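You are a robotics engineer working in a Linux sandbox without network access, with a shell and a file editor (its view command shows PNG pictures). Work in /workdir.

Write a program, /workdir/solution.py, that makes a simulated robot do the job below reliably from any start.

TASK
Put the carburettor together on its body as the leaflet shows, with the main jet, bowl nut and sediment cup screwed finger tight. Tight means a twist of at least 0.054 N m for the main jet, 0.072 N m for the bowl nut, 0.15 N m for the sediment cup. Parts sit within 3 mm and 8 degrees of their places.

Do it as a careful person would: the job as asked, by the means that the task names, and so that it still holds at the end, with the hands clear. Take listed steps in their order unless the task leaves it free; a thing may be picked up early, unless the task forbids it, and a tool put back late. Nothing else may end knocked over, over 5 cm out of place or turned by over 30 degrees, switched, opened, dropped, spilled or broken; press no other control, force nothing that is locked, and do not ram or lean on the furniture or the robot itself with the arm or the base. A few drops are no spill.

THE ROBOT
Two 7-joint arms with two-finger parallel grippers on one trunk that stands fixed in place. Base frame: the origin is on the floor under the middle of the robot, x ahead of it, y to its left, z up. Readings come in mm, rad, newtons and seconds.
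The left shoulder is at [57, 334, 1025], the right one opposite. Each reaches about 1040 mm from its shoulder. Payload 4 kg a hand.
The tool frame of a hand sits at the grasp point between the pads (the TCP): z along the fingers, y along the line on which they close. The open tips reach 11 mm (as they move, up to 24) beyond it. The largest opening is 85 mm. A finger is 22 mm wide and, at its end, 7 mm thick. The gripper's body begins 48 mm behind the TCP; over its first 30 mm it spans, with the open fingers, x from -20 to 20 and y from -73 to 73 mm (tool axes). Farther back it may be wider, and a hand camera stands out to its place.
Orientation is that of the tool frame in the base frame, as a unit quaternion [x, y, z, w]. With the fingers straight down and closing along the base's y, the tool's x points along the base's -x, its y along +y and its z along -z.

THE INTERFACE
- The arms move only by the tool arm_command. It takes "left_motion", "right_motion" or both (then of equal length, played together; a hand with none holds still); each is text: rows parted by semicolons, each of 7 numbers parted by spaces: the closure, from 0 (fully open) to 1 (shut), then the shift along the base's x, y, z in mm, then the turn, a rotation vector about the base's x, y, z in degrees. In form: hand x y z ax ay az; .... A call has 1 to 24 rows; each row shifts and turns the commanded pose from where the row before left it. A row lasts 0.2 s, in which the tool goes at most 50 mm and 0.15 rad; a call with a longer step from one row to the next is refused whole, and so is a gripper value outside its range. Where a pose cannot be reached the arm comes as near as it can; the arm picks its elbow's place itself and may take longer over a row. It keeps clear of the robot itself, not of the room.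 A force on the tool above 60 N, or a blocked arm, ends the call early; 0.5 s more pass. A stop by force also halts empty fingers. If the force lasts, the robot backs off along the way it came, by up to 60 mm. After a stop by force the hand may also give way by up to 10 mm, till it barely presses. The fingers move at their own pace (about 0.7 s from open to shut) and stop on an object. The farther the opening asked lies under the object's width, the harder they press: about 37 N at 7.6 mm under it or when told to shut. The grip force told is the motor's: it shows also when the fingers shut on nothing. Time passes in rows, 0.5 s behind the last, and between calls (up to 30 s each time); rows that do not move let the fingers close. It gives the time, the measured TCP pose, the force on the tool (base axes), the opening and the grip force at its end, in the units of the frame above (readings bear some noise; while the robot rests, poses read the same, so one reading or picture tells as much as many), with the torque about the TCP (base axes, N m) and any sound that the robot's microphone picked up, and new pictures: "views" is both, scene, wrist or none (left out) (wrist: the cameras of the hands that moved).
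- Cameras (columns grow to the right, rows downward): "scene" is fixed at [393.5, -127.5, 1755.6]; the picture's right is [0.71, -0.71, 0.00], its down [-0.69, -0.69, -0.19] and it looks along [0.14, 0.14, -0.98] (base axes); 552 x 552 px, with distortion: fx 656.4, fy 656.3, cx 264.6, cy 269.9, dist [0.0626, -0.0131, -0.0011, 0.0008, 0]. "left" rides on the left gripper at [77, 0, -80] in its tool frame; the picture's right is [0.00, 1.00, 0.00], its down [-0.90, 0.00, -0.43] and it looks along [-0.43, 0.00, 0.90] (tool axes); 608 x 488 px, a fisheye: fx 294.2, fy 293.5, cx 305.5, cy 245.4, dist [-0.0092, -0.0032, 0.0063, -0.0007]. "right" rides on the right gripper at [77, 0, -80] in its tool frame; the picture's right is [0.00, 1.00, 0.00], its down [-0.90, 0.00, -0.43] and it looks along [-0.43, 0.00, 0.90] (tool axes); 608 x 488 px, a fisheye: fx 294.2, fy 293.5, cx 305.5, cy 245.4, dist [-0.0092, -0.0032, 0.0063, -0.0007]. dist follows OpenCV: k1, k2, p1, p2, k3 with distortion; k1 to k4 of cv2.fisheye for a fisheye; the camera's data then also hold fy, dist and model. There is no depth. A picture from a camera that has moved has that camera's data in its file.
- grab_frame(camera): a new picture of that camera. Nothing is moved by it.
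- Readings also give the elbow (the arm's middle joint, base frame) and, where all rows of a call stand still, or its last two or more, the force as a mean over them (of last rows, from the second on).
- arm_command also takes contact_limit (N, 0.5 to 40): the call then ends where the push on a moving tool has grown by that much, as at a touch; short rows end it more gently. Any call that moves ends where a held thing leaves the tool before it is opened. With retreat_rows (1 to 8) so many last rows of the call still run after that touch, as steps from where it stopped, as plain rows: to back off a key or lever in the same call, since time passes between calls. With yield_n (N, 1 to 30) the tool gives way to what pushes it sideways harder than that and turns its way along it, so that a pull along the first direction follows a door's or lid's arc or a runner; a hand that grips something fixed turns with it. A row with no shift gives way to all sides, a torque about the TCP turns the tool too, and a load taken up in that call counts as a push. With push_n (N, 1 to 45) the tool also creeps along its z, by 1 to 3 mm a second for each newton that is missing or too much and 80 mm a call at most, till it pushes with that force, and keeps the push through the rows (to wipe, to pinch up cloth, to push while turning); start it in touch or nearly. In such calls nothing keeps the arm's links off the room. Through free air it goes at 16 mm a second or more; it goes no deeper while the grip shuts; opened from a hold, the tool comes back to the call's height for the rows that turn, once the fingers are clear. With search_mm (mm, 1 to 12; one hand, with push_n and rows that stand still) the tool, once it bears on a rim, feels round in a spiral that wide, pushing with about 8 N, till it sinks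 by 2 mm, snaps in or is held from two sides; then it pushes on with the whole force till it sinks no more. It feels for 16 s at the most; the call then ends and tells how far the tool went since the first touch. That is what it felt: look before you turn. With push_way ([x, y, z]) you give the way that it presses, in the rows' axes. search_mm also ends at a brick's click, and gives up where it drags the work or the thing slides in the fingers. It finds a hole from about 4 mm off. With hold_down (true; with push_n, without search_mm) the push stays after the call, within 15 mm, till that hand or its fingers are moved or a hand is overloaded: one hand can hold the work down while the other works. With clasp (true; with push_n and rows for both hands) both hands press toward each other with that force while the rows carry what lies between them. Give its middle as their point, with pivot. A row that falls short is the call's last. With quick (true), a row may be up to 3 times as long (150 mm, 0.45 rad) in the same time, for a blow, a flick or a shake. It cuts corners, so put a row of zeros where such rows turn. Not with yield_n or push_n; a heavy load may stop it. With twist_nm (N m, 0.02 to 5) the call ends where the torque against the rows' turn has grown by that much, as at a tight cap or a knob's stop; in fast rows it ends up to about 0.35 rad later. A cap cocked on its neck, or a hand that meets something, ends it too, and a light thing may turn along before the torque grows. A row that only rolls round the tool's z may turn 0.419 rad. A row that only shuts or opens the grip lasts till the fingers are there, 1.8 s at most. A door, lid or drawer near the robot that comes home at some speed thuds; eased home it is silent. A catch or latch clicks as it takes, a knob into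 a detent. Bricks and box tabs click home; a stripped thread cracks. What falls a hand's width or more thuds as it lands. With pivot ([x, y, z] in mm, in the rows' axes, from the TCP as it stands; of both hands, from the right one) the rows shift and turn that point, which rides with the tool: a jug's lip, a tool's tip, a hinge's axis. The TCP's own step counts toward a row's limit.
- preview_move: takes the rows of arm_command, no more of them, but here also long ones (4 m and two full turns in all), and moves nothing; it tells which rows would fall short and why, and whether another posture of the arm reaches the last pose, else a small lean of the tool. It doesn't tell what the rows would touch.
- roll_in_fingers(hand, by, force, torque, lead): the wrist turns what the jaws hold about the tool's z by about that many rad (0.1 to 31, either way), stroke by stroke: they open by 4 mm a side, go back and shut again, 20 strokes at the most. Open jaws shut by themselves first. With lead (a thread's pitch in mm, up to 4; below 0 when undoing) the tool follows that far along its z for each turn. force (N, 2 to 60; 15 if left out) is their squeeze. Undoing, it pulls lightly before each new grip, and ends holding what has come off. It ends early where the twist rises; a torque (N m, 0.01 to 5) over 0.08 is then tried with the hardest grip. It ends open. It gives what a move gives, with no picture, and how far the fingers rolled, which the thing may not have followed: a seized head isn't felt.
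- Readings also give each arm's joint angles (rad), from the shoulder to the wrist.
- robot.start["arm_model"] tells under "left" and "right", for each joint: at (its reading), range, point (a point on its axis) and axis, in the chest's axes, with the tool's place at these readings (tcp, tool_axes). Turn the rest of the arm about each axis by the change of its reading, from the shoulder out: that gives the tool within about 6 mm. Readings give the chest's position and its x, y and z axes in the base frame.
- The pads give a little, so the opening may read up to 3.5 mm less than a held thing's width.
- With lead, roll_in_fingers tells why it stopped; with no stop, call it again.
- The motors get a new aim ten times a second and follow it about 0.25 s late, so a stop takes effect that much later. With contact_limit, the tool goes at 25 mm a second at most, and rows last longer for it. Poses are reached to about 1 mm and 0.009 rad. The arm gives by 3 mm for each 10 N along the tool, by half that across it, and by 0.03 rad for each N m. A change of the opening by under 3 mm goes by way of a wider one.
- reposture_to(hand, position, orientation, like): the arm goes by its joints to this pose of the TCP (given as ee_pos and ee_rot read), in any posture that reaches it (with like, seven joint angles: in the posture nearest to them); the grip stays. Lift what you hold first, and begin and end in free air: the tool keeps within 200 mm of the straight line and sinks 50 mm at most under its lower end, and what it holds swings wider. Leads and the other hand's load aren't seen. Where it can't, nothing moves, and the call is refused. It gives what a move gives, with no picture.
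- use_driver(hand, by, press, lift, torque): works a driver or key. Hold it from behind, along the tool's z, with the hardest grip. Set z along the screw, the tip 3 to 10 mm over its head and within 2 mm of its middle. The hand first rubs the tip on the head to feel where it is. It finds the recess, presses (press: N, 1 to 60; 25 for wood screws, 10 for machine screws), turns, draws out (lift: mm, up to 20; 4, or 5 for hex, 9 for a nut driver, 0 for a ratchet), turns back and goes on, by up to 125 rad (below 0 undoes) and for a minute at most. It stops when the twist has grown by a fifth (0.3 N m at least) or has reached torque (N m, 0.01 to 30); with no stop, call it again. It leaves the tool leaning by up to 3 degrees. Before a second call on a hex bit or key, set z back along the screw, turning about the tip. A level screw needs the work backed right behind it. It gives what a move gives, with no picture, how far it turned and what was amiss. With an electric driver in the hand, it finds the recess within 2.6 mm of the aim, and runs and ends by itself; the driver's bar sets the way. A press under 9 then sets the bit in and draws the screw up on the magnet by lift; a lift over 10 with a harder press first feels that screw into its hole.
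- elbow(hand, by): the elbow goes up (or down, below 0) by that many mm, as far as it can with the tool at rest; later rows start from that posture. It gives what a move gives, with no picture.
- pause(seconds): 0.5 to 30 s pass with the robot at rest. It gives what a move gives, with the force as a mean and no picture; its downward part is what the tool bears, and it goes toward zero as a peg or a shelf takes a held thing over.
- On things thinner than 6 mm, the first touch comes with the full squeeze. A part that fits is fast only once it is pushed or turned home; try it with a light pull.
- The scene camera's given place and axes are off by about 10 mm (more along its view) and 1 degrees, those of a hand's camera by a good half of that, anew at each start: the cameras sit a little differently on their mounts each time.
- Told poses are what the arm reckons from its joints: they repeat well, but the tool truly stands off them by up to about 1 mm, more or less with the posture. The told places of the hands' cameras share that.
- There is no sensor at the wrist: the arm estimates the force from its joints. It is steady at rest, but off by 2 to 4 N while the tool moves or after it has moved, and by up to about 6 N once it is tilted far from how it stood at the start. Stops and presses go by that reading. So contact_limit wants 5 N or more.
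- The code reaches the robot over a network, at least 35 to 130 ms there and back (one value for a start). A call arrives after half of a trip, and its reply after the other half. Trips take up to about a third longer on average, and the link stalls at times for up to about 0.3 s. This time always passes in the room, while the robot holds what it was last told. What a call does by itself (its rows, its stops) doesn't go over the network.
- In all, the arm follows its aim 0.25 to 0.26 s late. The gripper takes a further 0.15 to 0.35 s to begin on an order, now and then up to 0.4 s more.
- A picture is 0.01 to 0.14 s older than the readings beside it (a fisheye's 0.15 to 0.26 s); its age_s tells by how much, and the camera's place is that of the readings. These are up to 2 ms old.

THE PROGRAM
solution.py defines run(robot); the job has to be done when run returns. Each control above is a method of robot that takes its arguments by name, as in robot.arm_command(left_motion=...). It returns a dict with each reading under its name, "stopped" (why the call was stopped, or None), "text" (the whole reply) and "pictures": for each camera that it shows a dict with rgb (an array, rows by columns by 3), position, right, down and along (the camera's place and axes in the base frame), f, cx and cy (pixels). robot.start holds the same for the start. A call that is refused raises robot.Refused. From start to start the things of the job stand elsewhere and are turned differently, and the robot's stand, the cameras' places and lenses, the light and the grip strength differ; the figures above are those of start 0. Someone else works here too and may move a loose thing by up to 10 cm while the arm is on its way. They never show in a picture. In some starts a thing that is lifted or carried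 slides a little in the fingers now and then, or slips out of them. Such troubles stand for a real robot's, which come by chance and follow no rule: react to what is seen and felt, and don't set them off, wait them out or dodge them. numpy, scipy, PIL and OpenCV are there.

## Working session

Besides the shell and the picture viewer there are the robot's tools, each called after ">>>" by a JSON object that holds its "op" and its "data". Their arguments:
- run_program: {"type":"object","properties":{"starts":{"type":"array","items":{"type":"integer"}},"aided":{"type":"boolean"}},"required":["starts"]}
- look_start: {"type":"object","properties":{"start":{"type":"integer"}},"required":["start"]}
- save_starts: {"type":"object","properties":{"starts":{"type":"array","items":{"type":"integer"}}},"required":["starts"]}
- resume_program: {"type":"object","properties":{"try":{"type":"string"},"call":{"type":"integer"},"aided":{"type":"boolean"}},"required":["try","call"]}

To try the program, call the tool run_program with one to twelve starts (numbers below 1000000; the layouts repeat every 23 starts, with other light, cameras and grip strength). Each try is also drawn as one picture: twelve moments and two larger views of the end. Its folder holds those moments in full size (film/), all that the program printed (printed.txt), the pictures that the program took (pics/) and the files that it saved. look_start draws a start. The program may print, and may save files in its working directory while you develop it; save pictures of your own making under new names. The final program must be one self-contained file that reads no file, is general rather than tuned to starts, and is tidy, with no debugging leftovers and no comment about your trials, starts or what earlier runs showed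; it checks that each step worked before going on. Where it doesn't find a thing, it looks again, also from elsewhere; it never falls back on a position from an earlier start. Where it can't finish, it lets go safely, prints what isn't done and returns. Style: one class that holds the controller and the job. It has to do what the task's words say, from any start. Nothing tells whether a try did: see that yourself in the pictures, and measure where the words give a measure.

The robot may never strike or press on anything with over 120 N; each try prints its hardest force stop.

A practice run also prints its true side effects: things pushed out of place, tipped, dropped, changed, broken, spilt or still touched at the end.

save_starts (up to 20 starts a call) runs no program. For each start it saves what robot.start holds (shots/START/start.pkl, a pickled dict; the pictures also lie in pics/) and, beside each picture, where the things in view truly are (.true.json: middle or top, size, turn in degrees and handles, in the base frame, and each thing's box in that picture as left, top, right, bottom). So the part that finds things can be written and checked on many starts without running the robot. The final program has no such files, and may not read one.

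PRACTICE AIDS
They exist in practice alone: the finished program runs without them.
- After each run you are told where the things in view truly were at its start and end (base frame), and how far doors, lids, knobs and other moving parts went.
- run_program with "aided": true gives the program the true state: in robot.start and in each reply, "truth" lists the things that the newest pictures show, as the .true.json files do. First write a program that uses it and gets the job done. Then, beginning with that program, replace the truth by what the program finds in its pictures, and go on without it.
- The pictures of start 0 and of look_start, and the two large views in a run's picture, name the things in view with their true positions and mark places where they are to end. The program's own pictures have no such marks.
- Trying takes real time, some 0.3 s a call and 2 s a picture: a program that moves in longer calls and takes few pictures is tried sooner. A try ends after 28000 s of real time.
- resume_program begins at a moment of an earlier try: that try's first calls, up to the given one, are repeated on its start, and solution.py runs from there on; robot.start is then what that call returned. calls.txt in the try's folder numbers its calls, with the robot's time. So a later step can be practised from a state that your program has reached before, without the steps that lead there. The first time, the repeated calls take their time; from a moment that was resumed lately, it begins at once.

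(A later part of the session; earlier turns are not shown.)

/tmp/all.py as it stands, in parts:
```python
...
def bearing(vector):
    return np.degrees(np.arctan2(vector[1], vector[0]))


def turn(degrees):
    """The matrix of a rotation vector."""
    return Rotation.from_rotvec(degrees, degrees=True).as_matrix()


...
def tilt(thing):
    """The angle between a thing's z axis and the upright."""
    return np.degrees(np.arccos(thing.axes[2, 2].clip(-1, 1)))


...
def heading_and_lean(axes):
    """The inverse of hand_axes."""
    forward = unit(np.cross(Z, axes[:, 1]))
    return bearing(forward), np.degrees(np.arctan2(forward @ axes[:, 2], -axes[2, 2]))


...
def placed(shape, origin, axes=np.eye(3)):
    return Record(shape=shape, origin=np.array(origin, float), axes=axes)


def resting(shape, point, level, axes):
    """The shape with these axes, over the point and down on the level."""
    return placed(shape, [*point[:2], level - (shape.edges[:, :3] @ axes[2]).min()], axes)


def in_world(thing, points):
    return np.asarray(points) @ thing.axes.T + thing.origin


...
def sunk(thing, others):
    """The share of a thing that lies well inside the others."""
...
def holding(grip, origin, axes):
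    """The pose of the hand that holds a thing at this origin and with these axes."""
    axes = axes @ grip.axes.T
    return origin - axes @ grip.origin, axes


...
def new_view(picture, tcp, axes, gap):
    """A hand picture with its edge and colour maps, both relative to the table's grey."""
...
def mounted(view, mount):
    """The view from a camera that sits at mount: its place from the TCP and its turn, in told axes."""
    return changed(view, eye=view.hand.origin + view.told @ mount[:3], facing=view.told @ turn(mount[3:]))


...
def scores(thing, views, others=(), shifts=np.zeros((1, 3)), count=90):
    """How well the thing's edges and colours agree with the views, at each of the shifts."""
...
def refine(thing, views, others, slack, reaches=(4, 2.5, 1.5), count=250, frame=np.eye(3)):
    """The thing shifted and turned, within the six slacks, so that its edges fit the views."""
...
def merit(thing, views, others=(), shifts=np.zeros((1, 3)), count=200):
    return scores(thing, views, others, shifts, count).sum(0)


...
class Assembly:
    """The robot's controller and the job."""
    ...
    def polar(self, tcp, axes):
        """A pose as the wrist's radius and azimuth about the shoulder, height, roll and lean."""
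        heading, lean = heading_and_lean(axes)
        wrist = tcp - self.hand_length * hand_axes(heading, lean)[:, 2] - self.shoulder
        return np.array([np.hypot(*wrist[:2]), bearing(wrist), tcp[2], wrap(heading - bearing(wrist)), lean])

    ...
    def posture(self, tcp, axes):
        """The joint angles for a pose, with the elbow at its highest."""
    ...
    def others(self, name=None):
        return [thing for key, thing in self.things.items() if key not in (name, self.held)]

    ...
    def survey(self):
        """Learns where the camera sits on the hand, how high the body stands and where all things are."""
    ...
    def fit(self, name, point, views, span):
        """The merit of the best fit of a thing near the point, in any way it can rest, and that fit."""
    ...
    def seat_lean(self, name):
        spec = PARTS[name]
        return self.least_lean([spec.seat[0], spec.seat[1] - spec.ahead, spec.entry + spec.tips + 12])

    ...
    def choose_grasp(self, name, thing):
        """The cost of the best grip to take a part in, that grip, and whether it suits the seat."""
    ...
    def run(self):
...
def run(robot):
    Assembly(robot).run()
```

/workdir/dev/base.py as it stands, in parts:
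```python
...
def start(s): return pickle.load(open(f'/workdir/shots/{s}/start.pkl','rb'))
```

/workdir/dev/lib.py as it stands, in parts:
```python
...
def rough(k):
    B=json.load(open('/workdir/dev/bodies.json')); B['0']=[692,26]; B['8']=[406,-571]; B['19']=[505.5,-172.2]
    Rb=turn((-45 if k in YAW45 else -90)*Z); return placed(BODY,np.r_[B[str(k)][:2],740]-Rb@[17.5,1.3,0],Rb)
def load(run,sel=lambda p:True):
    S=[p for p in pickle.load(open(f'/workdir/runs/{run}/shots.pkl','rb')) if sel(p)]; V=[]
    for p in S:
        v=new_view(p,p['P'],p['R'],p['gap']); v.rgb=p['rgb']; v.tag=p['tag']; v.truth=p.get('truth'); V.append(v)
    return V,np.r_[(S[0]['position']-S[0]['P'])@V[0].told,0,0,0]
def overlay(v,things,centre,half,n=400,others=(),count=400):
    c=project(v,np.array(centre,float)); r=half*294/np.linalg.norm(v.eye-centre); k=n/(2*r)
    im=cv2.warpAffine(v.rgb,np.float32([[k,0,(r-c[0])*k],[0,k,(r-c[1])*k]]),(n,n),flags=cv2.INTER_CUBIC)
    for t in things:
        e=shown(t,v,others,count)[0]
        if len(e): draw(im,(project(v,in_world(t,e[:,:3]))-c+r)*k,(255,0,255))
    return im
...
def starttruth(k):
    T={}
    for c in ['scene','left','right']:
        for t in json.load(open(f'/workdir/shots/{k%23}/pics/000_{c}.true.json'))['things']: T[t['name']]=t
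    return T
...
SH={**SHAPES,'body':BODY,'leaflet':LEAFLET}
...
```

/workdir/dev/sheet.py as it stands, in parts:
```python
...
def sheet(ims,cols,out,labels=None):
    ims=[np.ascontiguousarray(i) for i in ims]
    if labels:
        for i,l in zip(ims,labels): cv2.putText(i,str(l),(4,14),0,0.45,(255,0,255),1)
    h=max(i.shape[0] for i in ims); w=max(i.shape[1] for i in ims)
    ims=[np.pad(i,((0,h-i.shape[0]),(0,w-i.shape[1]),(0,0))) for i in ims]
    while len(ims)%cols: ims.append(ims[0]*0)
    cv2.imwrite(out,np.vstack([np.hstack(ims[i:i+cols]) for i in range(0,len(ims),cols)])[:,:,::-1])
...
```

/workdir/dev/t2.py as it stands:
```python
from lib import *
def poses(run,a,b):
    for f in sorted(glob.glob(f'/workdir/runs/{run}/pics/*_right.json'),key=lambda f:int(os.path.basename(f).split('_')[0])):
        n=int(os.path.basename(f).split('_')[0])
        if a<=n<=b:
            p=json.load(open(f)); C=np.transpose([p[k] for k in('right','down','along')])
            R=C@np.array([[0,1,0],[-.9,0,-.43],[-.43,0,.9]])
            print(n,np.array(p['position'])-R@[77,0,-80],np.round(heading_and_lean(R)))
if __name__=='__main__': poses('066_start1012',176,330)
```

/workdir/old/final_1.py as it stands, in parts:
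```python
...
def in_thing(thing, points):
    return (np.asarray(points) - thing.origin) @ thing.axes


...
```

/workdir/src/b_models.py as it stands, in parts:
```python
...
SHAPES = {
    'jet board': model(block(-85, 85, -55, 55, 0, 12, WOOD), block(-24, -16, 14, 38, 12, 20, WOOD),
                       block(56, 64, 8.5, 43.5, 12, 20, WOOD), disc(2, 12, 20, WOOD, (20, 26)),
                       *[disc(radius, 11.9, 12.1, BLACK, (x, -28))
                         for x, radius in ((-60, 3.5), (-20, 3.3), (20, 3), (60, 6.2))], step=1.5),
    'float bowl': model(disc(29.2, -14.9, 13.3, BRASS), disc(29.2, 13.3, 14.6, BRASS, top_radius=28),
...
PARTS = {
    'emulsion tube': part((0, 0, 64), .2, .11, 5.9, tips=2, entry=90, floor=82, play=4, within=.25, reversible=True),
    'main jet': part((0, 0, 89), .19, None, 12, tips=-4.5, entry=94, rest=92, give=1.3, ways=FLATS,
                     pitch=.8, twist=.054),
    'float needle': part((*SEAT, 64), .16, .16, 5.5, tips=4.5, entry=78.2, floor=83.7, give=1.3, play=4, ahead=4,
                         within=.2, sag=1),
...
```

```bash
cd /workdir/dev && sed -n 1,94p ../src/b_models.py | grep -n -i -E "tube|def part|sign|proof" ; cat > rep.py <<'E'
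from lib import *
class Fake:
    def __init__(s,k): s.start=pickle.load(open(f'/workdir/shots/{k}/start.pkl','rb'))
def pics(run):
    k=int(run.split('start')[1]); st=Fake(k).start; p0=st['pictures']['right']
    R0=Rotation.from_quat(st['right_ee_rot']).as_matrix(); C=lambda p:Rotation.from_matrix(np.transpose([p[k] for k in('right','down','along')])).as_matrix()
    M=R0.T@C(p0); t=R0.T@(np.array(p0['position'])-st['right_ee_pos']); out={}
    for f in sorted(glob.glob(f'/workdir/runs/{run}/pics/*_right.json'),key=lambda f:int(os.path.basename(f).split('_')[0])):
        n=int(os.path.basename(f).split('_')[0])
        if n==0: continue
        p=json.load(open(f)); p['file']=f[:-4]+'png'; p['R']=C(p)@M.T; p['position']=np.array(p['position']); p['P']=p['position']-p['R']@t; out[n]=p
    return out
class Replay(Assembly):
    def __init__(s,run):
        super().__init__(Fake(int(run.split('start')[1]))); s.P=pics(run); s.queue=sorted(s.P); s.seen={}
    def view(s,n,gap=None):
        p=dict(s.P[n]); p['rgb']=cv2.imread(p['file'])[:,:,::-1].copy()
        v=new_view(p,p['P'],p['R'],gap or s.gap); v.rgb=p['rgb']; v.n=n
        if s.mount is None: s.mount=np.r_[(p['position']-p['P'])@v.told,0,0,0]
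        return mounted(v,s.mount)
    def picture(s):
        n=s.queue.pop(0); s.tcp,s.axes=s.P[n]['P'],s.P[n]['R']; return s.view(n)
    def look(s,*a,**k): return s.picture()
    def travel(s,*a): return True
    def move(s,*a,**k): pass
    def open_to(s,g): s.gap=g
    def touch(s,p): return 740-s.things['body'].origin[2]
def surveyed(run):
    s=Replay(run); f=f'/workdir/runs/{run}/survey.pkl'
    if not os.path.exists(f):
        s.survey(); pickle.dump(({k:(t.origin,t.axes) for k,t in s.things.items()},s.mount,s.table,s.queue),open(f,'wb'))
    T,s.mount,s.table,s.queue=pickle.load(open(f,'rb')); s.things={k:placed(SH[k],*t) for k,t in T.items()}; s.gap=85
    return s
E
cat > t3.py <<'E'
from rep import *
s=surveyed('066_start1018')
for k,t in s.things.items(): print(k,t.origin,round(tilt(t)))
n='emulsion tube'; last=s.things.pop(n); oth=s.others(n); print(PARTS[n].sign)
ims=[]
for ns in (77,81),(275,278),(348,352):
    V=[s.view(k) for k in ns]
    w,t=s.fit(n,last.origin,V,10); print(ns,w,t.origin,tilt(t),[scores(t,[v],oth,count=200)[:,0] for v in V],'sunk',sunk(t,oth))
    tt=placed(SHAPES[n],np.array([460,-152,750.]),np.eye(3)); tt=refine(tt,V,oth,[1,1,.1,0,0,0]); print('  true',tt.origin,merit(tt,V,oth),[scores(tt,[v],oth,count=200)[:,0] for v in V],sunk(tt,oth))
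    ims+=[overlay(v,[t],t.origin,25,300,oth,60) for v in V]
sheet(ims,6,'/tmp/a.png')
E
time python t3.py
```

```text
48:    'emulsion tube': model(disc(2.4, -10, -9.4, BRASS, top_radius=2.9), disc(2.9, -9.4, 9.4, BRASS),
56:         'main jet': (107, 90, 45), 'fuel strainer': (90, 45), 'bowl nut': (90, 45), 'emulsion tube': (90, 40),
63:def part(seat, sign, proof, width, tips, entry, rest=0, floor=0, give=2.5, squeeze=0, play=8, ahead=0, aside=0,
68:    seat: where it ends. sign, proof: the merits from which pictures show it loose, and in its seat.
88:    'emulsion tube': part((0, 0, 64), .2, .11, 5.9, tips=2, entry=90, floor=82, play=4, within=.25, reversible=True),
body [ 405.01 -155.32  740.  ] 0
leaflet [ 489.75 -207.65  740.06] 0
jet board [372.37  82.35 740.03] 0
float bowl [ 310.29 -503.85  754.98] 0
seal board [ 310.24 -363.57  740.04] 0
notched rest [270.95 -43.23 740.02] 0
float [538.5  124.57 747.8 ] 0
bowl seal [ 310.32 -363.54  759.05] 0
cup seal [390.31  19.56 760.98] 0
fibre washer [400.87  98.61 761.  ] 0
hinge pin [270.64 -43.54 755.02] 0
sediment cup [ 308.39 -154.39  756.47] 0
main jet [ 312.53 -243.76  754.  ] 0
fuel strainer [239.44  58.58 751.  ] 0
bowl nut [ 253.78 -136.29  745.49] 0
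emulsion tube [ 460.98 -151.97  750.  ] 0
float needle [323.25 -28.86 749.99] 0
0.2
(77, 81) 0.18893899632921993 [ 460.59 -152.1   749.99] 8.537736462515939e-07 [array([0.31, 0.01]), array([ 0.14, -0.01])] sunk 0.0
  true [ 460.6  -152.13  749.98] [0.22] [array([0.32, 0.01]), array([ 0.15, -0.01])] 0.0
(275, 278) 0.24244882899877118 [ 460.66 -152.03  750.  ] 0.0 [array([0.18, 0.05]), array([0.3 , 0.02])] sunk 0.0
  true [ 460.66 -151.84  750.01] [0.27] [array([0.19, 0.05]), array([0.29, 0.02])] 0.0
(348, 352) 0.23228231320176673 [ 460.38 -152.03  750.  ] 0.0 [array([0.3 , 0.02]), array([0.16, 0.05])] sunk 0.0
  true [ 460.51 -152.04  749.99] [0.27] [array([0.3 , 0.02]), array([0.17, 0.06])] 0.0
real	1m30.143s
user	1m29.933s
sys	0m0.696s
```

View /tmp/a.png

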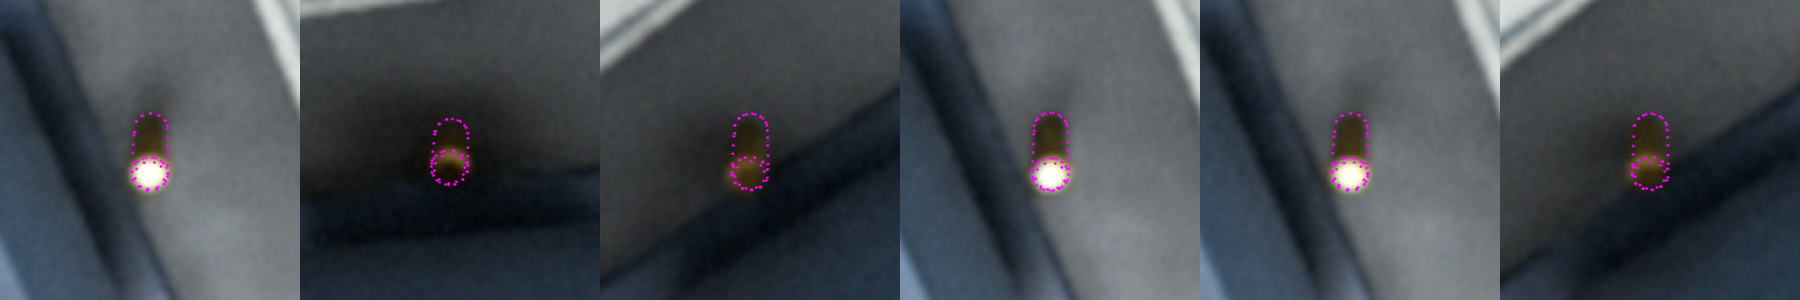

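```bash
cd /workdir/dev && cat > t3.py <<'E'
from rep import *
s=surveyed(sys.argv[1])
for k,t in s.things.items(): print(k,t.origin,round(tilt(t)),round(bearing(t.axes[:,0])))
E
(python t3.py 066_start1012 > /tmp/s1012.txt &  python t3.py 066_start1032 > /tmp/s1032.txt & wait); cat /tmp/s1012.txt; echo; cat /tmp/s1032.txt; nproc; python -c "
from t2 import *
poses('066_start1032',70,200)"; grep -n -v -E "pause|grab_frame|arm_command" ../runs/066_start1032/calls.txt | head -20
```

```text
body [678.    36.24 740.  ] 0 -45
leaflet [759.02  97.37 740.09] 0 -44
jet board [465.1  120.14 740.1 ] 0 -45
float bowl [641.38 -66.22 754.99] 0 -1
seal board [ 726.61 -134.07  739.97] 0 174
notched rest [553.53 -13.73 739.98] 0 48
float [586.87 326.1  747.8 ] 0 7
bowl seal [ 726.72 -133.87  758.96] 0 -96
cup seal [526.22  96.74 761.14] 0 -45
fibre washer [469.61 152.7  761.16] 0 45
hinge pin [555.48 -16.08 754.98] 0 48
sediment cup [ 844.87 -126.29  756.5 ] 0 48
main jet [553.37 -67.77 754.  ] 0 16
fuel strainer [608.38  24.51 745.88] 90 48
bowl nut [536.5  186.24 745.52] 0 21
emulsion tube [420.94  52.5  750.04] 0 0
float needle [625.57 100.03 749.99] 0 0

body [ 404.83 -505.29  740.  ] 0 -90
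leaflet [ 491.55 -632.38  740.02] 0 -90
jet board [ 340.59 -310.52  740.01] 0 -92
float bowl [ 416.   -670.43  754.98] 0 2
seal board [ 287.5  -737.78  740.  ] 0 76
notched rest [ 307.17 -440.64  740.  ] 0 12
float [ 264.86 -170.37  747.8 ] 0 60
bowl seal [ 287.54 -737.66  758.98] 0 76
cup seal [ 364.95 -371.34  760.99] 0 -92
fibre washer [ 367.29 -291.51  761.01] 0 -2
hinge pin [ 306.79 -441.    754.99] 0 12
sediment cup [ 374.2  -822.08  756.48] 0 20
main jet [ 268.53 -510.06  754.01] 0 -3
fuel strainer [ 272.71 -604.81  750.99] 0 1
bowl nut [ 356.08 -232.17  757.5 ] 0 20
emulsion tube [ 395.06 -193.47  750.01] 0 -2
float needle [ 235.88 -340.25  750.02] 0 0
2
72 [ 345.28 -201.84  889.48] [24.  0.]
76 [ 491.18 -212.09  886.95] [16. 10.]
81 [ 400.1  -182.28  818.18] [ 67. -10.]
85 [ 394.4  -193.33  819.14] [-22.   0.]
91 [ 394.65 -192.77  791.19] [25.  0.]
99 [ 394.42 -193.92  800.54] [25.  1.]
106 [ 386.57 -489.84  884.63] [-42.  20.]
111 [ 416.16 -537.75  880.2 ] [108.  30.]
114 [ 381.5  -532.3   880.37] [48. 30.]
119 [ 422.03 -500.48  843.18] [ 18. -10.]
122 [ 418.12 -516.82  843.35] [-42. -10.]
126 [ 383.1  -493.55  886.68] [-27.  10.]
130 [ 416.57 -444.64  818.39] [-79.  10.]
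133 [ 418.97 -444.6   816.07] [ 85. -10.]
140 [ 418.8  -448.96  784.2 ] [-95.   0.]
154 [ 455.46 -342.75  812.06] [-46.   0.]
158 [ 464.17 -334.17  811.08] [ 43. -10.]
163 [ 467.99 -345.91  778.26] [-12. -20.]
172 [ 464.02 -345.03  790.47] [-12. -20.]
195 [404.09 -99.28 887.87] [34. 10.]
198 [ 466.35 -206.75  818.74] [-27. -10.]
17:17 31.7 s elbow
27:27 48.5 s elbow
87:87 163.9 s elbow
149:149 338.1 s elbow
226:226 498.7 s roll_in_fingers
228:228 565.2 s roll_in_fingers
242:242 585.6 s elbow
268:268 626.0 s elbow
541:541 1074.3 s roll_in_fingers
543:543 1132.5 s roll_in_fingers
545:545 1192.5 s roll_in_fingers
547:547 1208.9 s roll_in_fingers
570:570 1243.5 s elbow
653:653 1357.6 s elbow
684:684 1448.8 s roll_in_fingers
686:686 1490.1 s roll_in_fingers
709:709 1523.9 s elbow
```

View /workdir/runs/066_start1032/film.png

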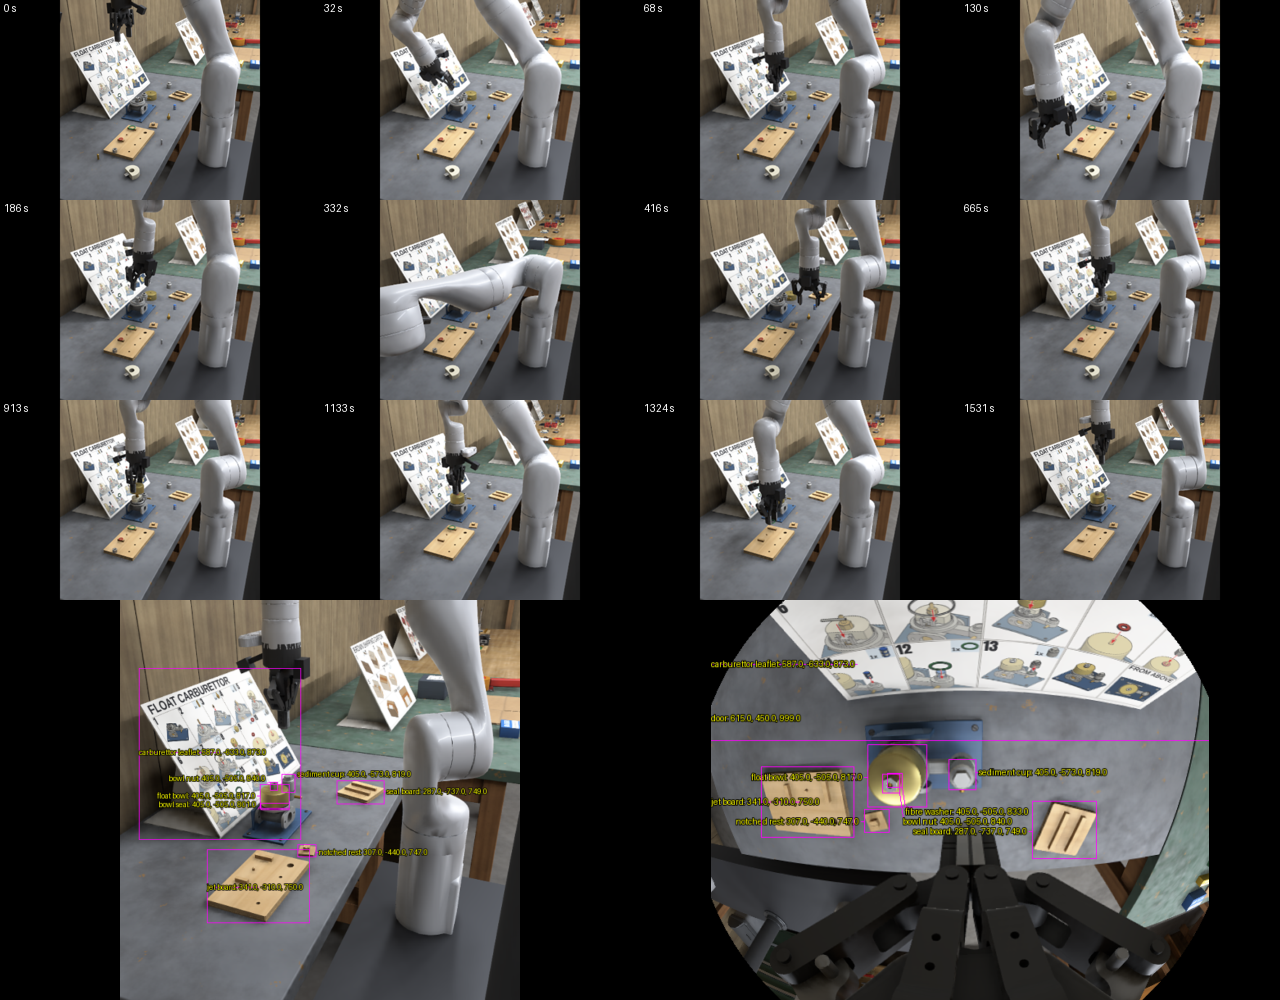

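```bash
cd /workdir && sed -n 136,196p runs/066_start1032/calls.txt | tr '\n' ';'; ls runs/066_start1032/film; python - <<'E'
import cv2,glob,numpy as np
F=sorted(glob.glob('/workdir/runs/066_start1032/film/*'))
G=sorted(glob.glob('/workdir/runs/066_start1018/film/*'))
r=lambda f:cv2.resize(cv2.imread(f),(480,400))
P='/workdir/runs/066_start1032/pics/'
cv2.imwrite('/tmp/a.png',np.vstack([np.hstack([r(F[5]),r(G[10]),r(P+'140_right.png')]),np.hstack([r(P+'154_right.png'),r(P+'163_right.png'),r(P+'172_right.png')])]))
E
```

```text
136 314.3 s arm_command;137 315.6 s arm_command;138 317.0 s arm_command;139 318.0 s pause;140 319.6 s arm_command;141 320.7 s arm_command;142 321.8 s pause;143 321.9 s grab_frame;144 329.0 s arm_command;145 330.3 s arm_command;146 332.3 s arm_command;147 333.7 s arm_command;148 335.8 s arm_command;149 338.1 s elbow;150 341.8 s arm_command;151 343.5 s arm_command;152 345.3 s arm_command;153 346.8 s arm_command;154 348.6 s arm_command;155 349.8 s arm_command;156 351.1 s arm_command;157 351.9 s arm_command;158 353.2 s arm_command;159 354.4 s arm_command;160 355.7 s arm_command;161 356.5 s arm_command;162 360.9 s arm_command;163 362.0 s pause;164 362.1 s grab_frame;165 368.3 s arm_command;166 369.4 s pause;167 369.5 s grab_frame;168 373.0 s arm_command;169 374.0 s pause;170 374.1 s grab_frame;171 377.3 s arm_command;172 378.9 s arm_command;173 379.7 s arm_command;174 380.7 s pause;175 380.8 s grab_frame;176 383.3 s arm_command;177 384.0 s arm_command;178 385.2 s arm_command;179 386.3 s pause;180 387.6 s arm_command;181 388.8 s arm_command;182 389.9 s pause;183 389.9 s grab_frame;184 394.3 s arm_command;185 395.4 s pause;186 395.5 s grab_frame;187 398.5 s arm_command;188 399.6 s pause;189 399.7 s grab_frame;190 402.0 s arm_command;191 402.8 s arm_command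;192 404.5 s arm_command;193 405.7 s arm_command;194 407.5 s arm_command;195 409.7 s arm_command;196 410.8 s pause;00_0s.png
01_32s.png
02_68s.png
03_130s.png
04_186s.png
05_332s.png
06_416s.png
07_665s.png
08_913s.png
09_1133s.png
10_1324s.png
11_1531s.png
```

View /tmp/a.png

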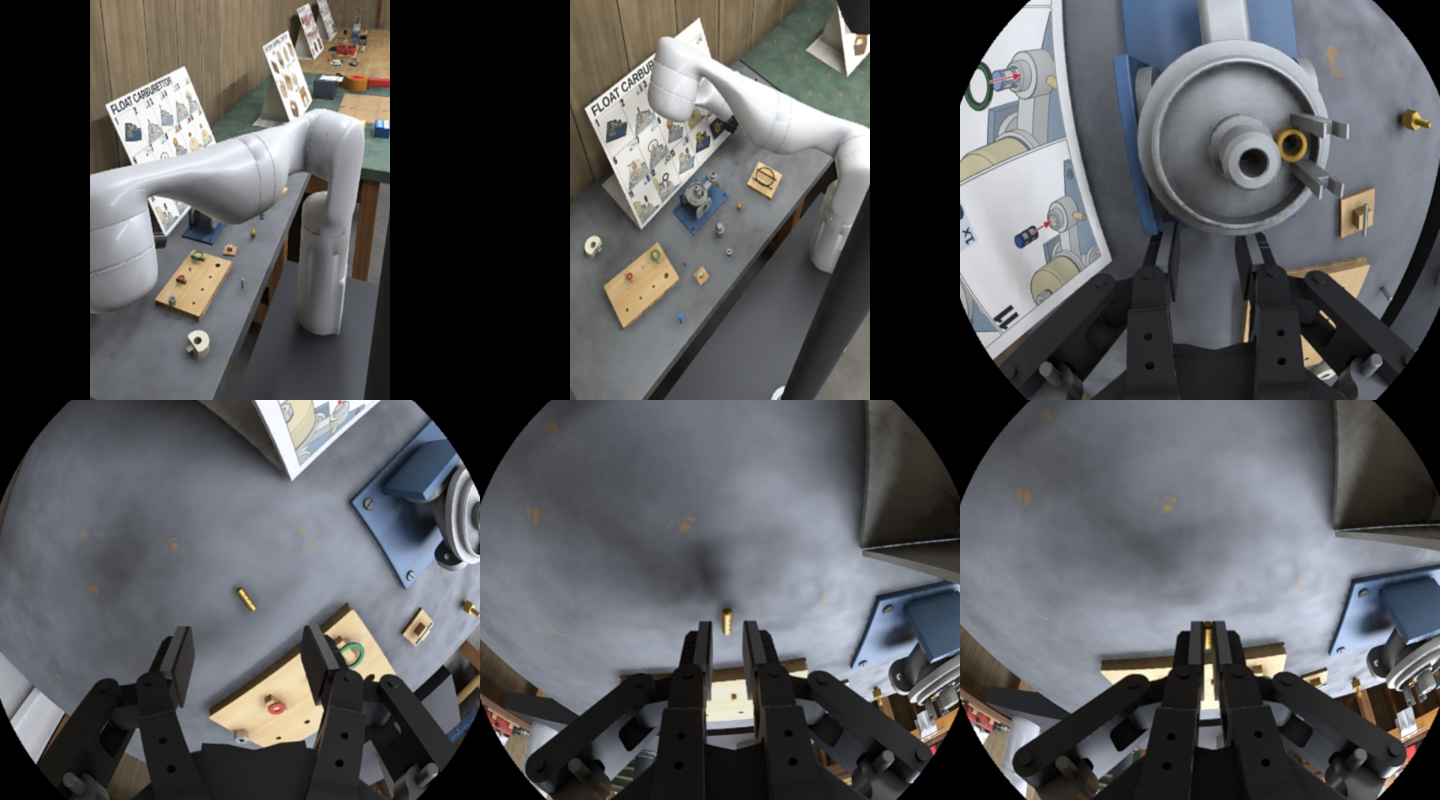

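```bash
cd /workdir/dev && cat > t4.py <<'E'
from rep import *
run=sys.argv[1]; P=pics(run); C=[l.split() for l in open(f'/workdir/runs/{run}/calls.txt') if 'grab_frame' in l]
print(len(P),len(C)); s=Assembly(Fake(int(run.split('start')[1])))
for (n,p),c in zip(P.items(),C):
    if float(sys.argv[2])<float(c[1])<float(sys.argv[3]): print(n,'call',c[0],c[1],p['P'],np.round(heading_and_lean(p['R'])),np.degrees(s.posture(p['P'],p['R'])).round())
E
python t4.py 066_start1032 270 420; python t4.py 066_start1018 820 880;  awk '$2>820 && $2<880' ../runs/066_start1018/calls.txt | tr '\n' ';'
```

```text
128 128
154 call 127 294.9 [ 455.06 -342.49  812.64] [-46.   0.] [ -2.  32.   0. 115.   0.  34. -45.]
158 call 130 299.5 [ 463.99 -334.51  811.72] [ 43. -10.] [  4.  36.   0. 105.   8.  46.  33.]
163 call 135 312.3 [ 467.73 -345.97  778.96] [-12. -20.] [-4. 47.  0. 93. -3. 60. -6.]
172 call 143 321.9 [ 463.76 -345.1   791.16] [-12. -20.] [-4. 46.  0. 93. -3. 61. -6.]
195 call 164 362.1 [403.7  -99.7  888.35] [34. 10.] [ 34.  20.   0. 117.  -0.  33.   0.]
198 call 167 369.5 [ 465.98 -206.7   819.38] [-27. -10.] [ 12.  37.   0. 101.  -9.  50. -33.]
202 call 170 374.1 [ 461.47 -191.01  819.74] [ 63. -10.] [ 24.  37.   0. 101.   8.  50.  34.]
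207 call 175 380.8 [ 454.93 -201.93  792.81] [14.  0.] [ 18.  36.   0. 112.  -0.  33.  -3.]
215 call 183 389.9 [ 454.05 -201.55  801.06] [15.  0.] [ 18.  34.   0. 112.   1.  33.  -4.]
219 call 186 395.5 [ 404.42 -505.37  878.59] [0. 0.] [-27.  23.   0. 112.  -1.  45.  28.]
222 call 189 399.7 [ 403.23 -505.15  864.59] [-0.  0.] [-27.  24.   0. 114.  -0.  42.  27.]
230 call 197 410.9 [ 386.56 -489.15  885.82] [-42.  20.] [-20.  12.   0. 134.  24.  17. -44.]
235 call 201 415.8 [ 268.49 -509.    824.07] [-86.   0.] [-40.  20.   0. 136.   1.  24. -46.]
110 110
364 call 322 829.0 [ 417.82 -488.86  812.09] [ 20. -10.] [-19.  35.   0. 108.   9.  45.  32.]
367 call 325 833.7 [ 410.04 -503.82  812.15] [-70. -10.] [-31.  35.   0. 108.  -9.  45. -32.]
374 call 331 854.5 [ 420.75 -470.73  773.77] [-118.   50.] [   8.   56.    0.  100.   43.   66. -159.]
380 call 337 863.6 [ 411.57 -507.85  812.51] [-71. -10.] [-32.  35.   0. 107.  -9.  45. -32.]
383 call 340 868.3 [ 419.25 -492.23  812.07] [ 20. -10.] [-20.  35.   0. 107.   8.  45.  33.]
320 827.7 s arm_command;321 828.9 s pause;322 829.0 s grab_frame;323 832.5 s arm_command;324 833.6 s pause;325 833.7 s grab_frame;326 848.8 s arm_command;327 851.0 s elbow;328 852.5 s arm_command;329 853.3 s arm_command;330 854.4 s pause;331 854.5 s grab_frame;332 855.5 s arm_command;333 857.3 s arm_command;334 858.7 s arm_command;335 862.4 s arm_command;336 863.5 s pause;337 863.6 s grab_frame;338 867.1 s arm_command;339 868.2 s pause;340 868.3 s grab_frame;
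```

```bash
cd /workdir && cat > solution.py <<'E'
def run(robot):
    print(robot.start['text'])
E
```

```text
(no output)
```

>>> {"op": "resume_program", "data": {"try": "066_start1032", "call": 144}}

```text
start 1032: the program ran to its end; ended at 329 s after 0 calls; force stops 0; side effects: float carb tube is still touched; picture: runs/068_start1032/film.png
truly, at the start (base frame, mm): emulsion tube middle [395.0, -193.0, 750.0], turned -90.0 degrees; float needle middle [236.0, -340.0, 750.0], turned -84.0 degrees; float middle [265.0, -170.0, 748.0], turned 148.0 degrees; hinge pin middle [308.0, -440.0, 755.0], turned -78.0 degrees; bowl seal middle [287.0, -737.0, 759.0], turned -104.0 degrees; float bowl middle [416.0, -670.0, 755.0], turned 144.0 degrees; fibre washer middle [367.0, -291.0, 761.0], turned -92.0 degrees; fuel strainer middle [273.0, -605.0, 751.0], turned 69.0 degrees; cup seal middle [365.0, -371.0, 761.0], turned -92.0 degrees; main jet middle [268.0, -510.0, 754.0], turned 117.0 degrees; bowl nut middle [356.0, -232.0, 757.0], turned 140.0 degrees; sediment cup middle [374.0, -822.0, 756.0], turned 81.0 degrees; carburettor leaflet middle [587.0, -633.0, 873.0], turned -90.0 degrees; door lever middle [616.0, 161.0, 1021.0], turned to -0.0 degrees (shut 0.0, open 40.0); notched rest middle [307.0, -440.0, 747.0], turned -78.0 degrees; jet board middle [341.0, -310.0, 750.0], turned -92.0 degrees
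truly, at the end (base frame, mm): emulsion tube middle [425.0, -298.0, 800.0], turned -169.0 degrees; float needle middle [236.0, -340.0, 750.0], turned -84.0 degrees; float middle [265.0, -170.0, 748.0], turned 148.0 degrees; hinge pin middle [308.0, -440.0, 755.0], turned -78.0 degrees; bowl seal middle [287.0, -737.0, 759.0], turned -104.0 degrees; float bowl middle [416.0, -670.0, 755.0], turned 144.0 degrees; fibre washer middle [367.0, -291.0, 761.0], turned -92.0 degrees; fuel strainer middle [273.0, -605.0, 751.0], turned 69.0 degrees; cup seal middle [365.0, -371.0, 761.0], turned -92.0 degrees; main jet middle [268.0, -510.0, 754.0], turned 117.0 degrees; bowl nut middle [356.0, -232.0, 757.0], turned 140.0 degrees; sediment cup middle [374.0, -822.0, 756.0], turned 81.0 degrees; jet board middle [341.0, -310.0, 750.0], turned -92.0 degrees; notched rest middle [307.0, -440.0, 747.0], turned -78.0 degrees; carburettor leaflet middle [587.0, -633.0, 873.0], turned -90.0 degrees; door middle [616.0, 450.0, 999.0], turned to 0.0 degrees (shut 0.0, open 100.0)
truly, parts that move: door lever turns from 0 (shut) to 40 (open) degrees: -0 at the start, -0 to -0 on the way, -0 at the end; door turns from 0 (shut) to 100 (open) degrees: 0 at the start, 0 to 0 on the way, 0 at the end
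time_s: 329.0
left_ee_pos: [259.9, 400.7, 1199.2]
left_ee_rot: [-0.542, 0.84, 0.0, 0.002]
left_wrist_force: [-0.8, 0.2, 0.4]
left_ft_torque: [0.03, -0.12, -0.01]
left_finger_gap: 85.2
left_finger_force: 0.1
left_joint angles: [0.611, -0.325, 0.574, 1.576, 0.183, 1.834, 1.983]
left_elbow: [-43.9, 411.0, 1425.0]
right_ee_pos: [434.2, -276.8, 808.6]
right_ee_rot: [-0.449, 0.683, -0.323, -0.478]
right_wrist_force: [1.1, 2.3, -1.0]
right_ft_torque: [0.04, -0.2, 0.16]
right_finger_gap: 6.0
right_finger_force: 38.9
right_joint angles: [1.105, 1.553, 1.203, 1.3, -0.278, 1.653, -1.988]
right_elbow: [258.2, 42.2, 1026.0]
right joints allow a turn about the tool's z of: [1.571, -6.109]
the right forearm leant on something, up to 41 N
chest position: [-0.2, -0.1, 1024.7]
chest axes: [[1.0, 0.0001, 0.0001], [-0.0001, 1.0, 0.0001], [-0.0001, -0.0001, 1.0]]
hardest press of base, trunk or arm so far: 32 N
stops so far: 1
stopped in row 24 (right hand): the arm was blocked (forearm on something outside); the commanded pose is now the measured one
```

```bash
cd /workdir && cp old/final_1.py solution.py; cd dev; cat > t3.py <<'E'
from rep import *
for k in range(23):
    b=rough(k); T=starttruth(k)
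    print(k,b.origin[:2],[(n,in_thing(b,np.array(t['centre'],float)).round().tolist(),t.get('size')) for n,t in T.items() if n not in SHAPES and n not in('carburettor leaflet',) and 'body' not in n],'shoulder',in_thing(b,np.array([57,-334,1025.])).round())
s=Assembly(Fake(0)); print(s.hand_length,s.links,s.shoulder)
E
python t3.py; python - <<'E'
import cv2,numpy as np
ims=[cv2.resize(cv2.imread(f'/workdir/shots/{k}/pics/000_{c}.png'),(456,366)) for k,c in ((20,'left'),(8,'left'),(20,'scene'),(0,'left'),(19,'left'),(8,'right'))]
cv2.imwrite('/tmp/a.png',np.vstack([np.hstack(ims[:3]),np.hstack(ims[3:])]))
E
```

```text
0 [678.71  37.46] [] shoulder [-177. -702.  285.]
1 [714.21 -69.54] [] shoulder [-278. -652.  285.]
2 [679.46  37.21] [] shoulder [-178. -703.  285.]
3 [678.96 -33.79] [] shoulder [-228. -652.  285.]
4 [ 405.2 -504.5] [('door lever', [-666.0, 211.0, 281.0], None)] shoulder [-171. -348.  285.]
5 [683.46 -29.79] [] shoulder [-228. -658.  285.]
6 [ 406.28 -154.65] [] shoulder [ 179. -349.  285.]
7 [ 404.2 -505.5] [('door lever', [-666.0, 212.0, 281.0], None)] shoulder [-172. -347.  285.]
8 [ 404.7 -553.5] [('door lever', [-666.0, 211.0, 281.0], None)] shoulder [-220. -348.  285.]
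9 [ 507.7 -404.5] [] shoulder [ -71. -451.  285.]
10 [678.46 -36.79] [('door lever', [-667.0, 212.0, 281.0], None), ('light switch rocker', [-306.0, 282.0, 503.0], None)] shoulder [-229. -650.  285.]
11 [ 403.7 -454.5] [('door lever', [-666.0, 212.0, 281.0], None)] shoulder [-121. -347.  285.]
12 [ 678.21 -106.04] [('door lever', [-666.0, 211.0, 281.0], None)] shoulder [-278. -600.  285.]
13 [677.21 -36.54] [] shoulder [-228. -649.  285.]
14 [683.71 -29.04] [('door lever', [-665.0, 203.0, 281.0], None)] shoulder [-228. -659.  285.]
15 [ 457.6  -103.88] [] shoulder [ 230. -401.  285.]
16 [ 454.7 -454.5] [('door lever', [-666.0, 211.0, 281.0], None)] shoulder [-121. -398.  285.]
17 [678.46 -35.29] [('light switch rocker', [-305.0, 281.0, 503.0], None), ('door lever', [-666.0, 211.0, 281.0], None)] shoulder [-228. -651.  285.]
18 [ 510.32 -404.  ] [] shoulder [ -70. -453.  285.]
19 [ 504.2 -154.7] [('door lever', [-666.0, 212.0, 281.0], None)] shoulder [ 179. -447.  285.]
20 [ 405.7 -504. ] [('door lever', [-666.0, 210.0, 281.0], None)] shoulder [-170. -349.  285.]
21 [ 453.7 -455. ] [('light switch rocker', [-305.0, 282.0, 503.0], None), ('door lever', [-666.0, 212.0, 281.0], None)] shoulder [-121. -397.  285.]
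22 [678.46 -33.29] [] shoulder [-227. -652.  285.]
309.50016155084637 [420.8  314.48] [  60.  -329.9 1024.6]
```

View /tmp/a.png

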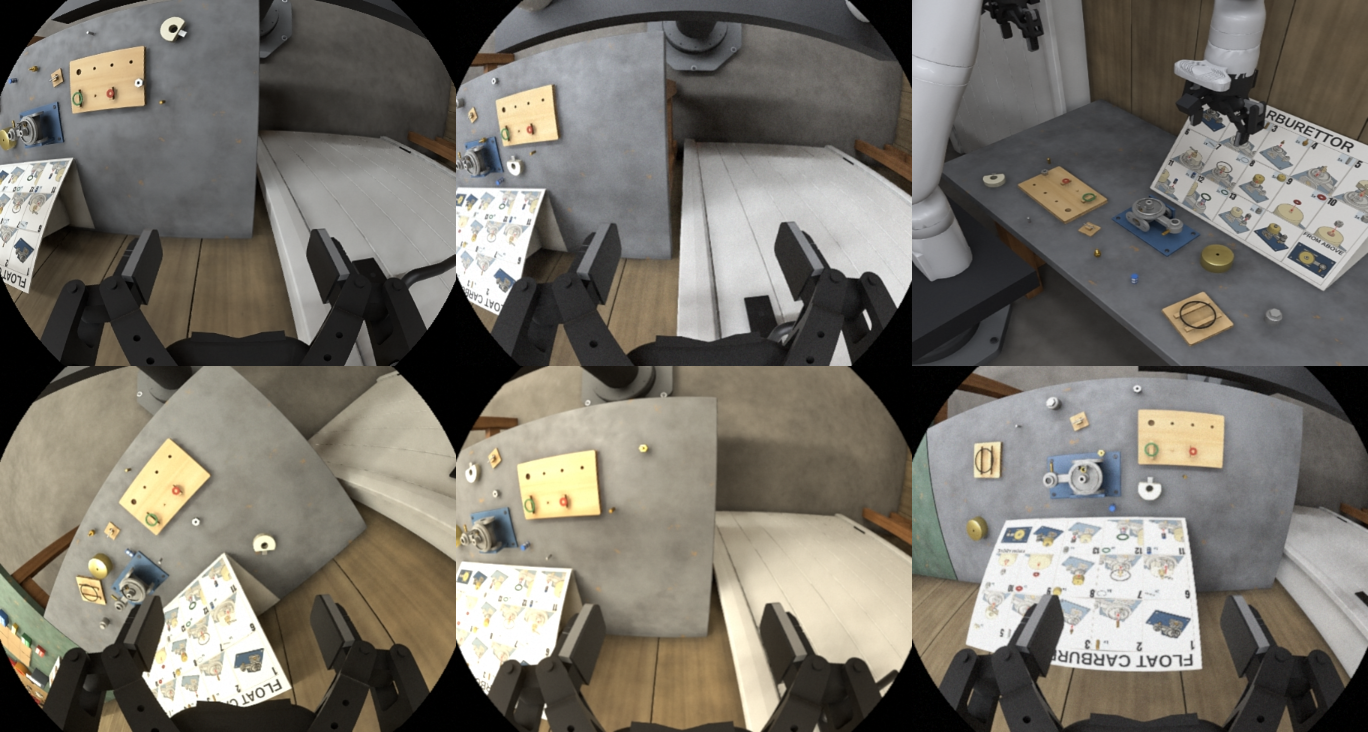

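```bash
cd /workdir/dev && grep -n -A2 "'float':" ../src/b_models.py | tail -8; sed -n 60,87p ../src/b_models.py; cat > t3.py <<'E'
from rep import *
s=surveyed('066_start1012'); b=s.things['body']
for n in list(PARTS)[:3]: s.things[n]=placed(SHAPES[n],in_world(b,PARTS[n].seat))
s.things.pop('float')
print('seat lean',s.seat_lean('float'))
for xy in (525,290),(499,257):
  for yaw in range(0,360,45):
    t=resting(SHAPES['float'],np.array(xy,float),740,turn(yaw*Z))
    c,g,d=s.choose_grasp('float',t)
    if g is None: print(xy,yaw,'none'); continue
    P,R=holding(g,t.origin,t.axes); print(xy,yaw,round(c),d,np.round(heading_and_lean(R)),s.polar(P,R).round(),'grip',np.round(heading_and_lean(g.axes.T)))
E
python t3.py; python t4.py 066_start1012 400 640
```

```text
54-# By how much the parts may have fallen over; by less than 60 they lean on something.
55:FALLS = {'float bowl': (180, 90, 20), 'float': (180, -90, 20), 'bowl seal': (12, 35, 58), 'sediment cup': (180, 90, 45),
56-         'main jet': (107, 90, 45), 'fuel strainer': (90, 45), 'bowl nut': (90, 45), 'emulsion tube': (90, 40),
57-         'float needle': (180, 90, 40), 'fibre washer': (90, 20), 'cup seal': (90, 15, 33)}
--
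93:    'float': part((0, 0, 74), .26, .38, 46, tips=-4, entry=98, rest=74, squeeze=38, leeway=10, keyed=True,
94-                  ways=[way + off for way in (0, 180) for off in range(-88, 89, 11)]),
95-    'hinge pin': part((0, -20, 79), .15, .15, 26, tips=-4, entry=84.5, rest=79, give=3.6, ahead=5, ways=(0, 180),
           'fibre washer': ('jet board', (-20, 26, 21)), 'hinge pin': ('notched rest', (0, 0, 15))}


def part(seat, sign, proof, width, tips, entry, rest=0, floor=0, give=2.5, squeeze=0, play=8, ahead=0, aside=0,
         ways=range(0, 360, 10), leeway=3, turns=(0,), within=.4, sag=.3, reversible=False, keyed=False,
         pitch=0, twist=0):
    """How a part is held and put in. Heights are those of its middle, in the body's axes.

    seat: where it ends. sign, proof: the merits from which pictures show it loose, and in its seat.
    width, squeeze: its width in the grip and the opening asked. play: the opening more to let it go.
    ways: headings to take it from.
    tips: the fingertips' height on it. ahead, aside: its place between the pads.
    entry: just clear of what it goes into. rest: where it comes to bear.
    floor: for a part that is let fall, the lowest that the fingertips may go instead.
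    give: how far short of that it may stop. within: how exactly it is brought over its seat.
    sag: how far it may tilt as it is gripped.
    leeway: how much more than it must the hand may lean as it puts the part in. turns: its headings then.
    reversible: it is the same from both ends. keyed: its x axis must end toward the body's front.
    pitch, twist: of its thread, and when it is tight.
    """
    slipped = max(width - 3.5, squeeze + .7)
    return Record(**locals())


FLATS = range(30, 360, 60)
RINGS = 'bowl seal', 'fibre washer', 'cup seal'
# The parts in the leaflet's order.
PARTS = {
seat lean 1
(525, 290) 0 55 False [22. 10.] [726.  55. 765. -33.  10.] grip [22. 10.]
(525, 290) 45 50 False [45. 10.] [718.  54. 765.  -9.  10.] grip [ 0. 10.]
(525, 290) 90 53 False [79. 10.] [723.  51. 765.  28.  10.] grip [-11.  10.]
(525, 290) 135 63 False [102.  15.] [721.  48. 764.  54.  15.] grip [-33.  15.]
(525, 290) 180 15 True [22. 10.] [726.  55. 765. -33.  10.] grip [-158.   10.]
(525, 290) 225 10 True [45. 10.] [718.  54. 765.  -9.  10.] grip [-180.   10.]
(525, 290) 270 13 True [79. 10.] [723.  51. 765.  28.  10.] grip [169.  10.]
(525, 290) 315 63 False [102.  15.] [721.  48. 764.  54.  15.] grip [147.  15.]
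(499, 257) 0 43 False [0. 2.] [726.  54. 765. -54.   2.] grip [0. 2.]
(499, 257) 45 42 False [45.  2.] [721.  53. 765.  -8.   2.] grip [0. 2.]
(499, 257) 90 43 False [90.  2.] [724.  53. 765.  37.   2.] grip [0. 2.]
(499, 257) 135 12 True [-23.   6.] [725.  56. 765. -79.   6.] grip [-158.    6.]
(499, 257) 180 3 True [-0.  2.] [726.  54. 765. -54.   2.] grip [180.   2.]
(499, 257) 225 2 True [45.  2.] [721.  53. 765.  -8.   2.] grip [-180.    2.]
(499, 257) 270 3 True [90.  2.] [724.  53. 765.  37.   2.] grip [180.   2.]
(499, 257) 315 8 True [113.   2.] [727.  52. 765.  61.   2.] grip [158.   2.]
229 229
211 call 182 404.3 [553.97 287.09 880.72] [51. 20.] [51. 63.  0. 35.  0. 62. -0.]
214 call 185 409.9 [514.05 283.53 816.14] [23. 10.] [ 56.  73.   0.  23.   6.  76. -33.]
217 call 188 413.7 [523.72 276.15 815.95] [83. 10.] [50. 74.  0. 20. -5. 78. 33.]
222 call 193 423.4 [517.93 284.63 787.56] [22. 10.] [ 56.  76.   0.  20.   6.  76. -34.]
231 call 201 433.4 [521.77 286.89 789.28] [22. 10.] [ 55.  77.   0.  18.   5.  77. -34.]
239 call 209 446.3 [487.31 257.24 816.26] [ 8. 10.] [ 57.  66.   0.  38.   8.  70. -51.]
243 call 212 451.1 [501.82 247.07 815.94] [98. 10.] [49. 66.  0. 38. -8. 70. 51.]
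248 call 217 462.8 [499.48 257.78 785.  ] [-7.  2.] [ 54.  79.   0.  13.   2.  87. -61.]
255 call 224 471.8 [499.11 257.53 789.76] [-7.  2.] [ 54.  80.   0.   9.   2.  90. -61.]
264 call 232 485.0 [487.91 256.44 816.3 ] [ 8. 10.] [ 57.  66.   0.  38.   8.  70. -51.]
267 call 235 489.6 [501.25 246.35 816.75] [98. 10.] [49. 66.  0. 38. -8. 70. 51.]
273 call 240 499.9 [498.4  257.34 784.84] [12.  2.] [ 54.  77.   0.  19.   1.  83. -42.]
281 call 248 509.5 [498.04 257.63 790.1 ] [13.  2.] [ 54.  77.   0.  15.   1.  86. -41.]
289 call 256 525.0 [500.23 246.85 815.6 ] [98. 10.] [50. 66.  0. 39. -8. 69. 51.]
293 call 259 529.6 [486.28 256.89 817.42] [ 9. 10.] [ 57.  65.   0.  39.   8.  69. -51.]
298 call 264 540.5 [498.27 257.82 784.76] [114.   2.] [53. 79.  0. 13. -2. 87. 62.]
306 call 272 549.9 [498.67 257.97 789.69] [113.   2.] [53. 79.  0. 11. -2. 88. 61.]
315 call 280 562.8 [500.69 245.8  815.03] [98. 10.] [49. 66.  0. 39. -8. 69. 51.]
318 call 283 567.4 [487.41 256.84 815.5 ] [ 9. 10.] [ 57.  66.   0.  39.   8.  69. -51.]
323 call 288 578.2 [498.39 257.28 785.  ] [113.   2.] [52. 79.  0. 12. -2. 88. 61.]
331 call 295 587.3 [498.98 256.81 789.57] [113.   2.] [52. 79.  0. 12. -2. 88. 61.]
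341 call 305 604.3 [487.39 256.72 816.76] [ 9. 10.] [ 57.  65.   0.  39.   7.  69. -51.]
344 call 308 608.9 [500.2  246.49 816.92] [98. 10.] [49. 65.  0. 40. -8. 68. 51.]
350 call 313 618.5 [498.07 258.36 785.36] [23.  2.] [ 54.  76.   0.  19.   1.  83. -31.]
357 call 320 627.1 [498.9  258.57 788.83] [23.  2.] [ 54.  78.   0.  16.   1.  85. -31.]
```

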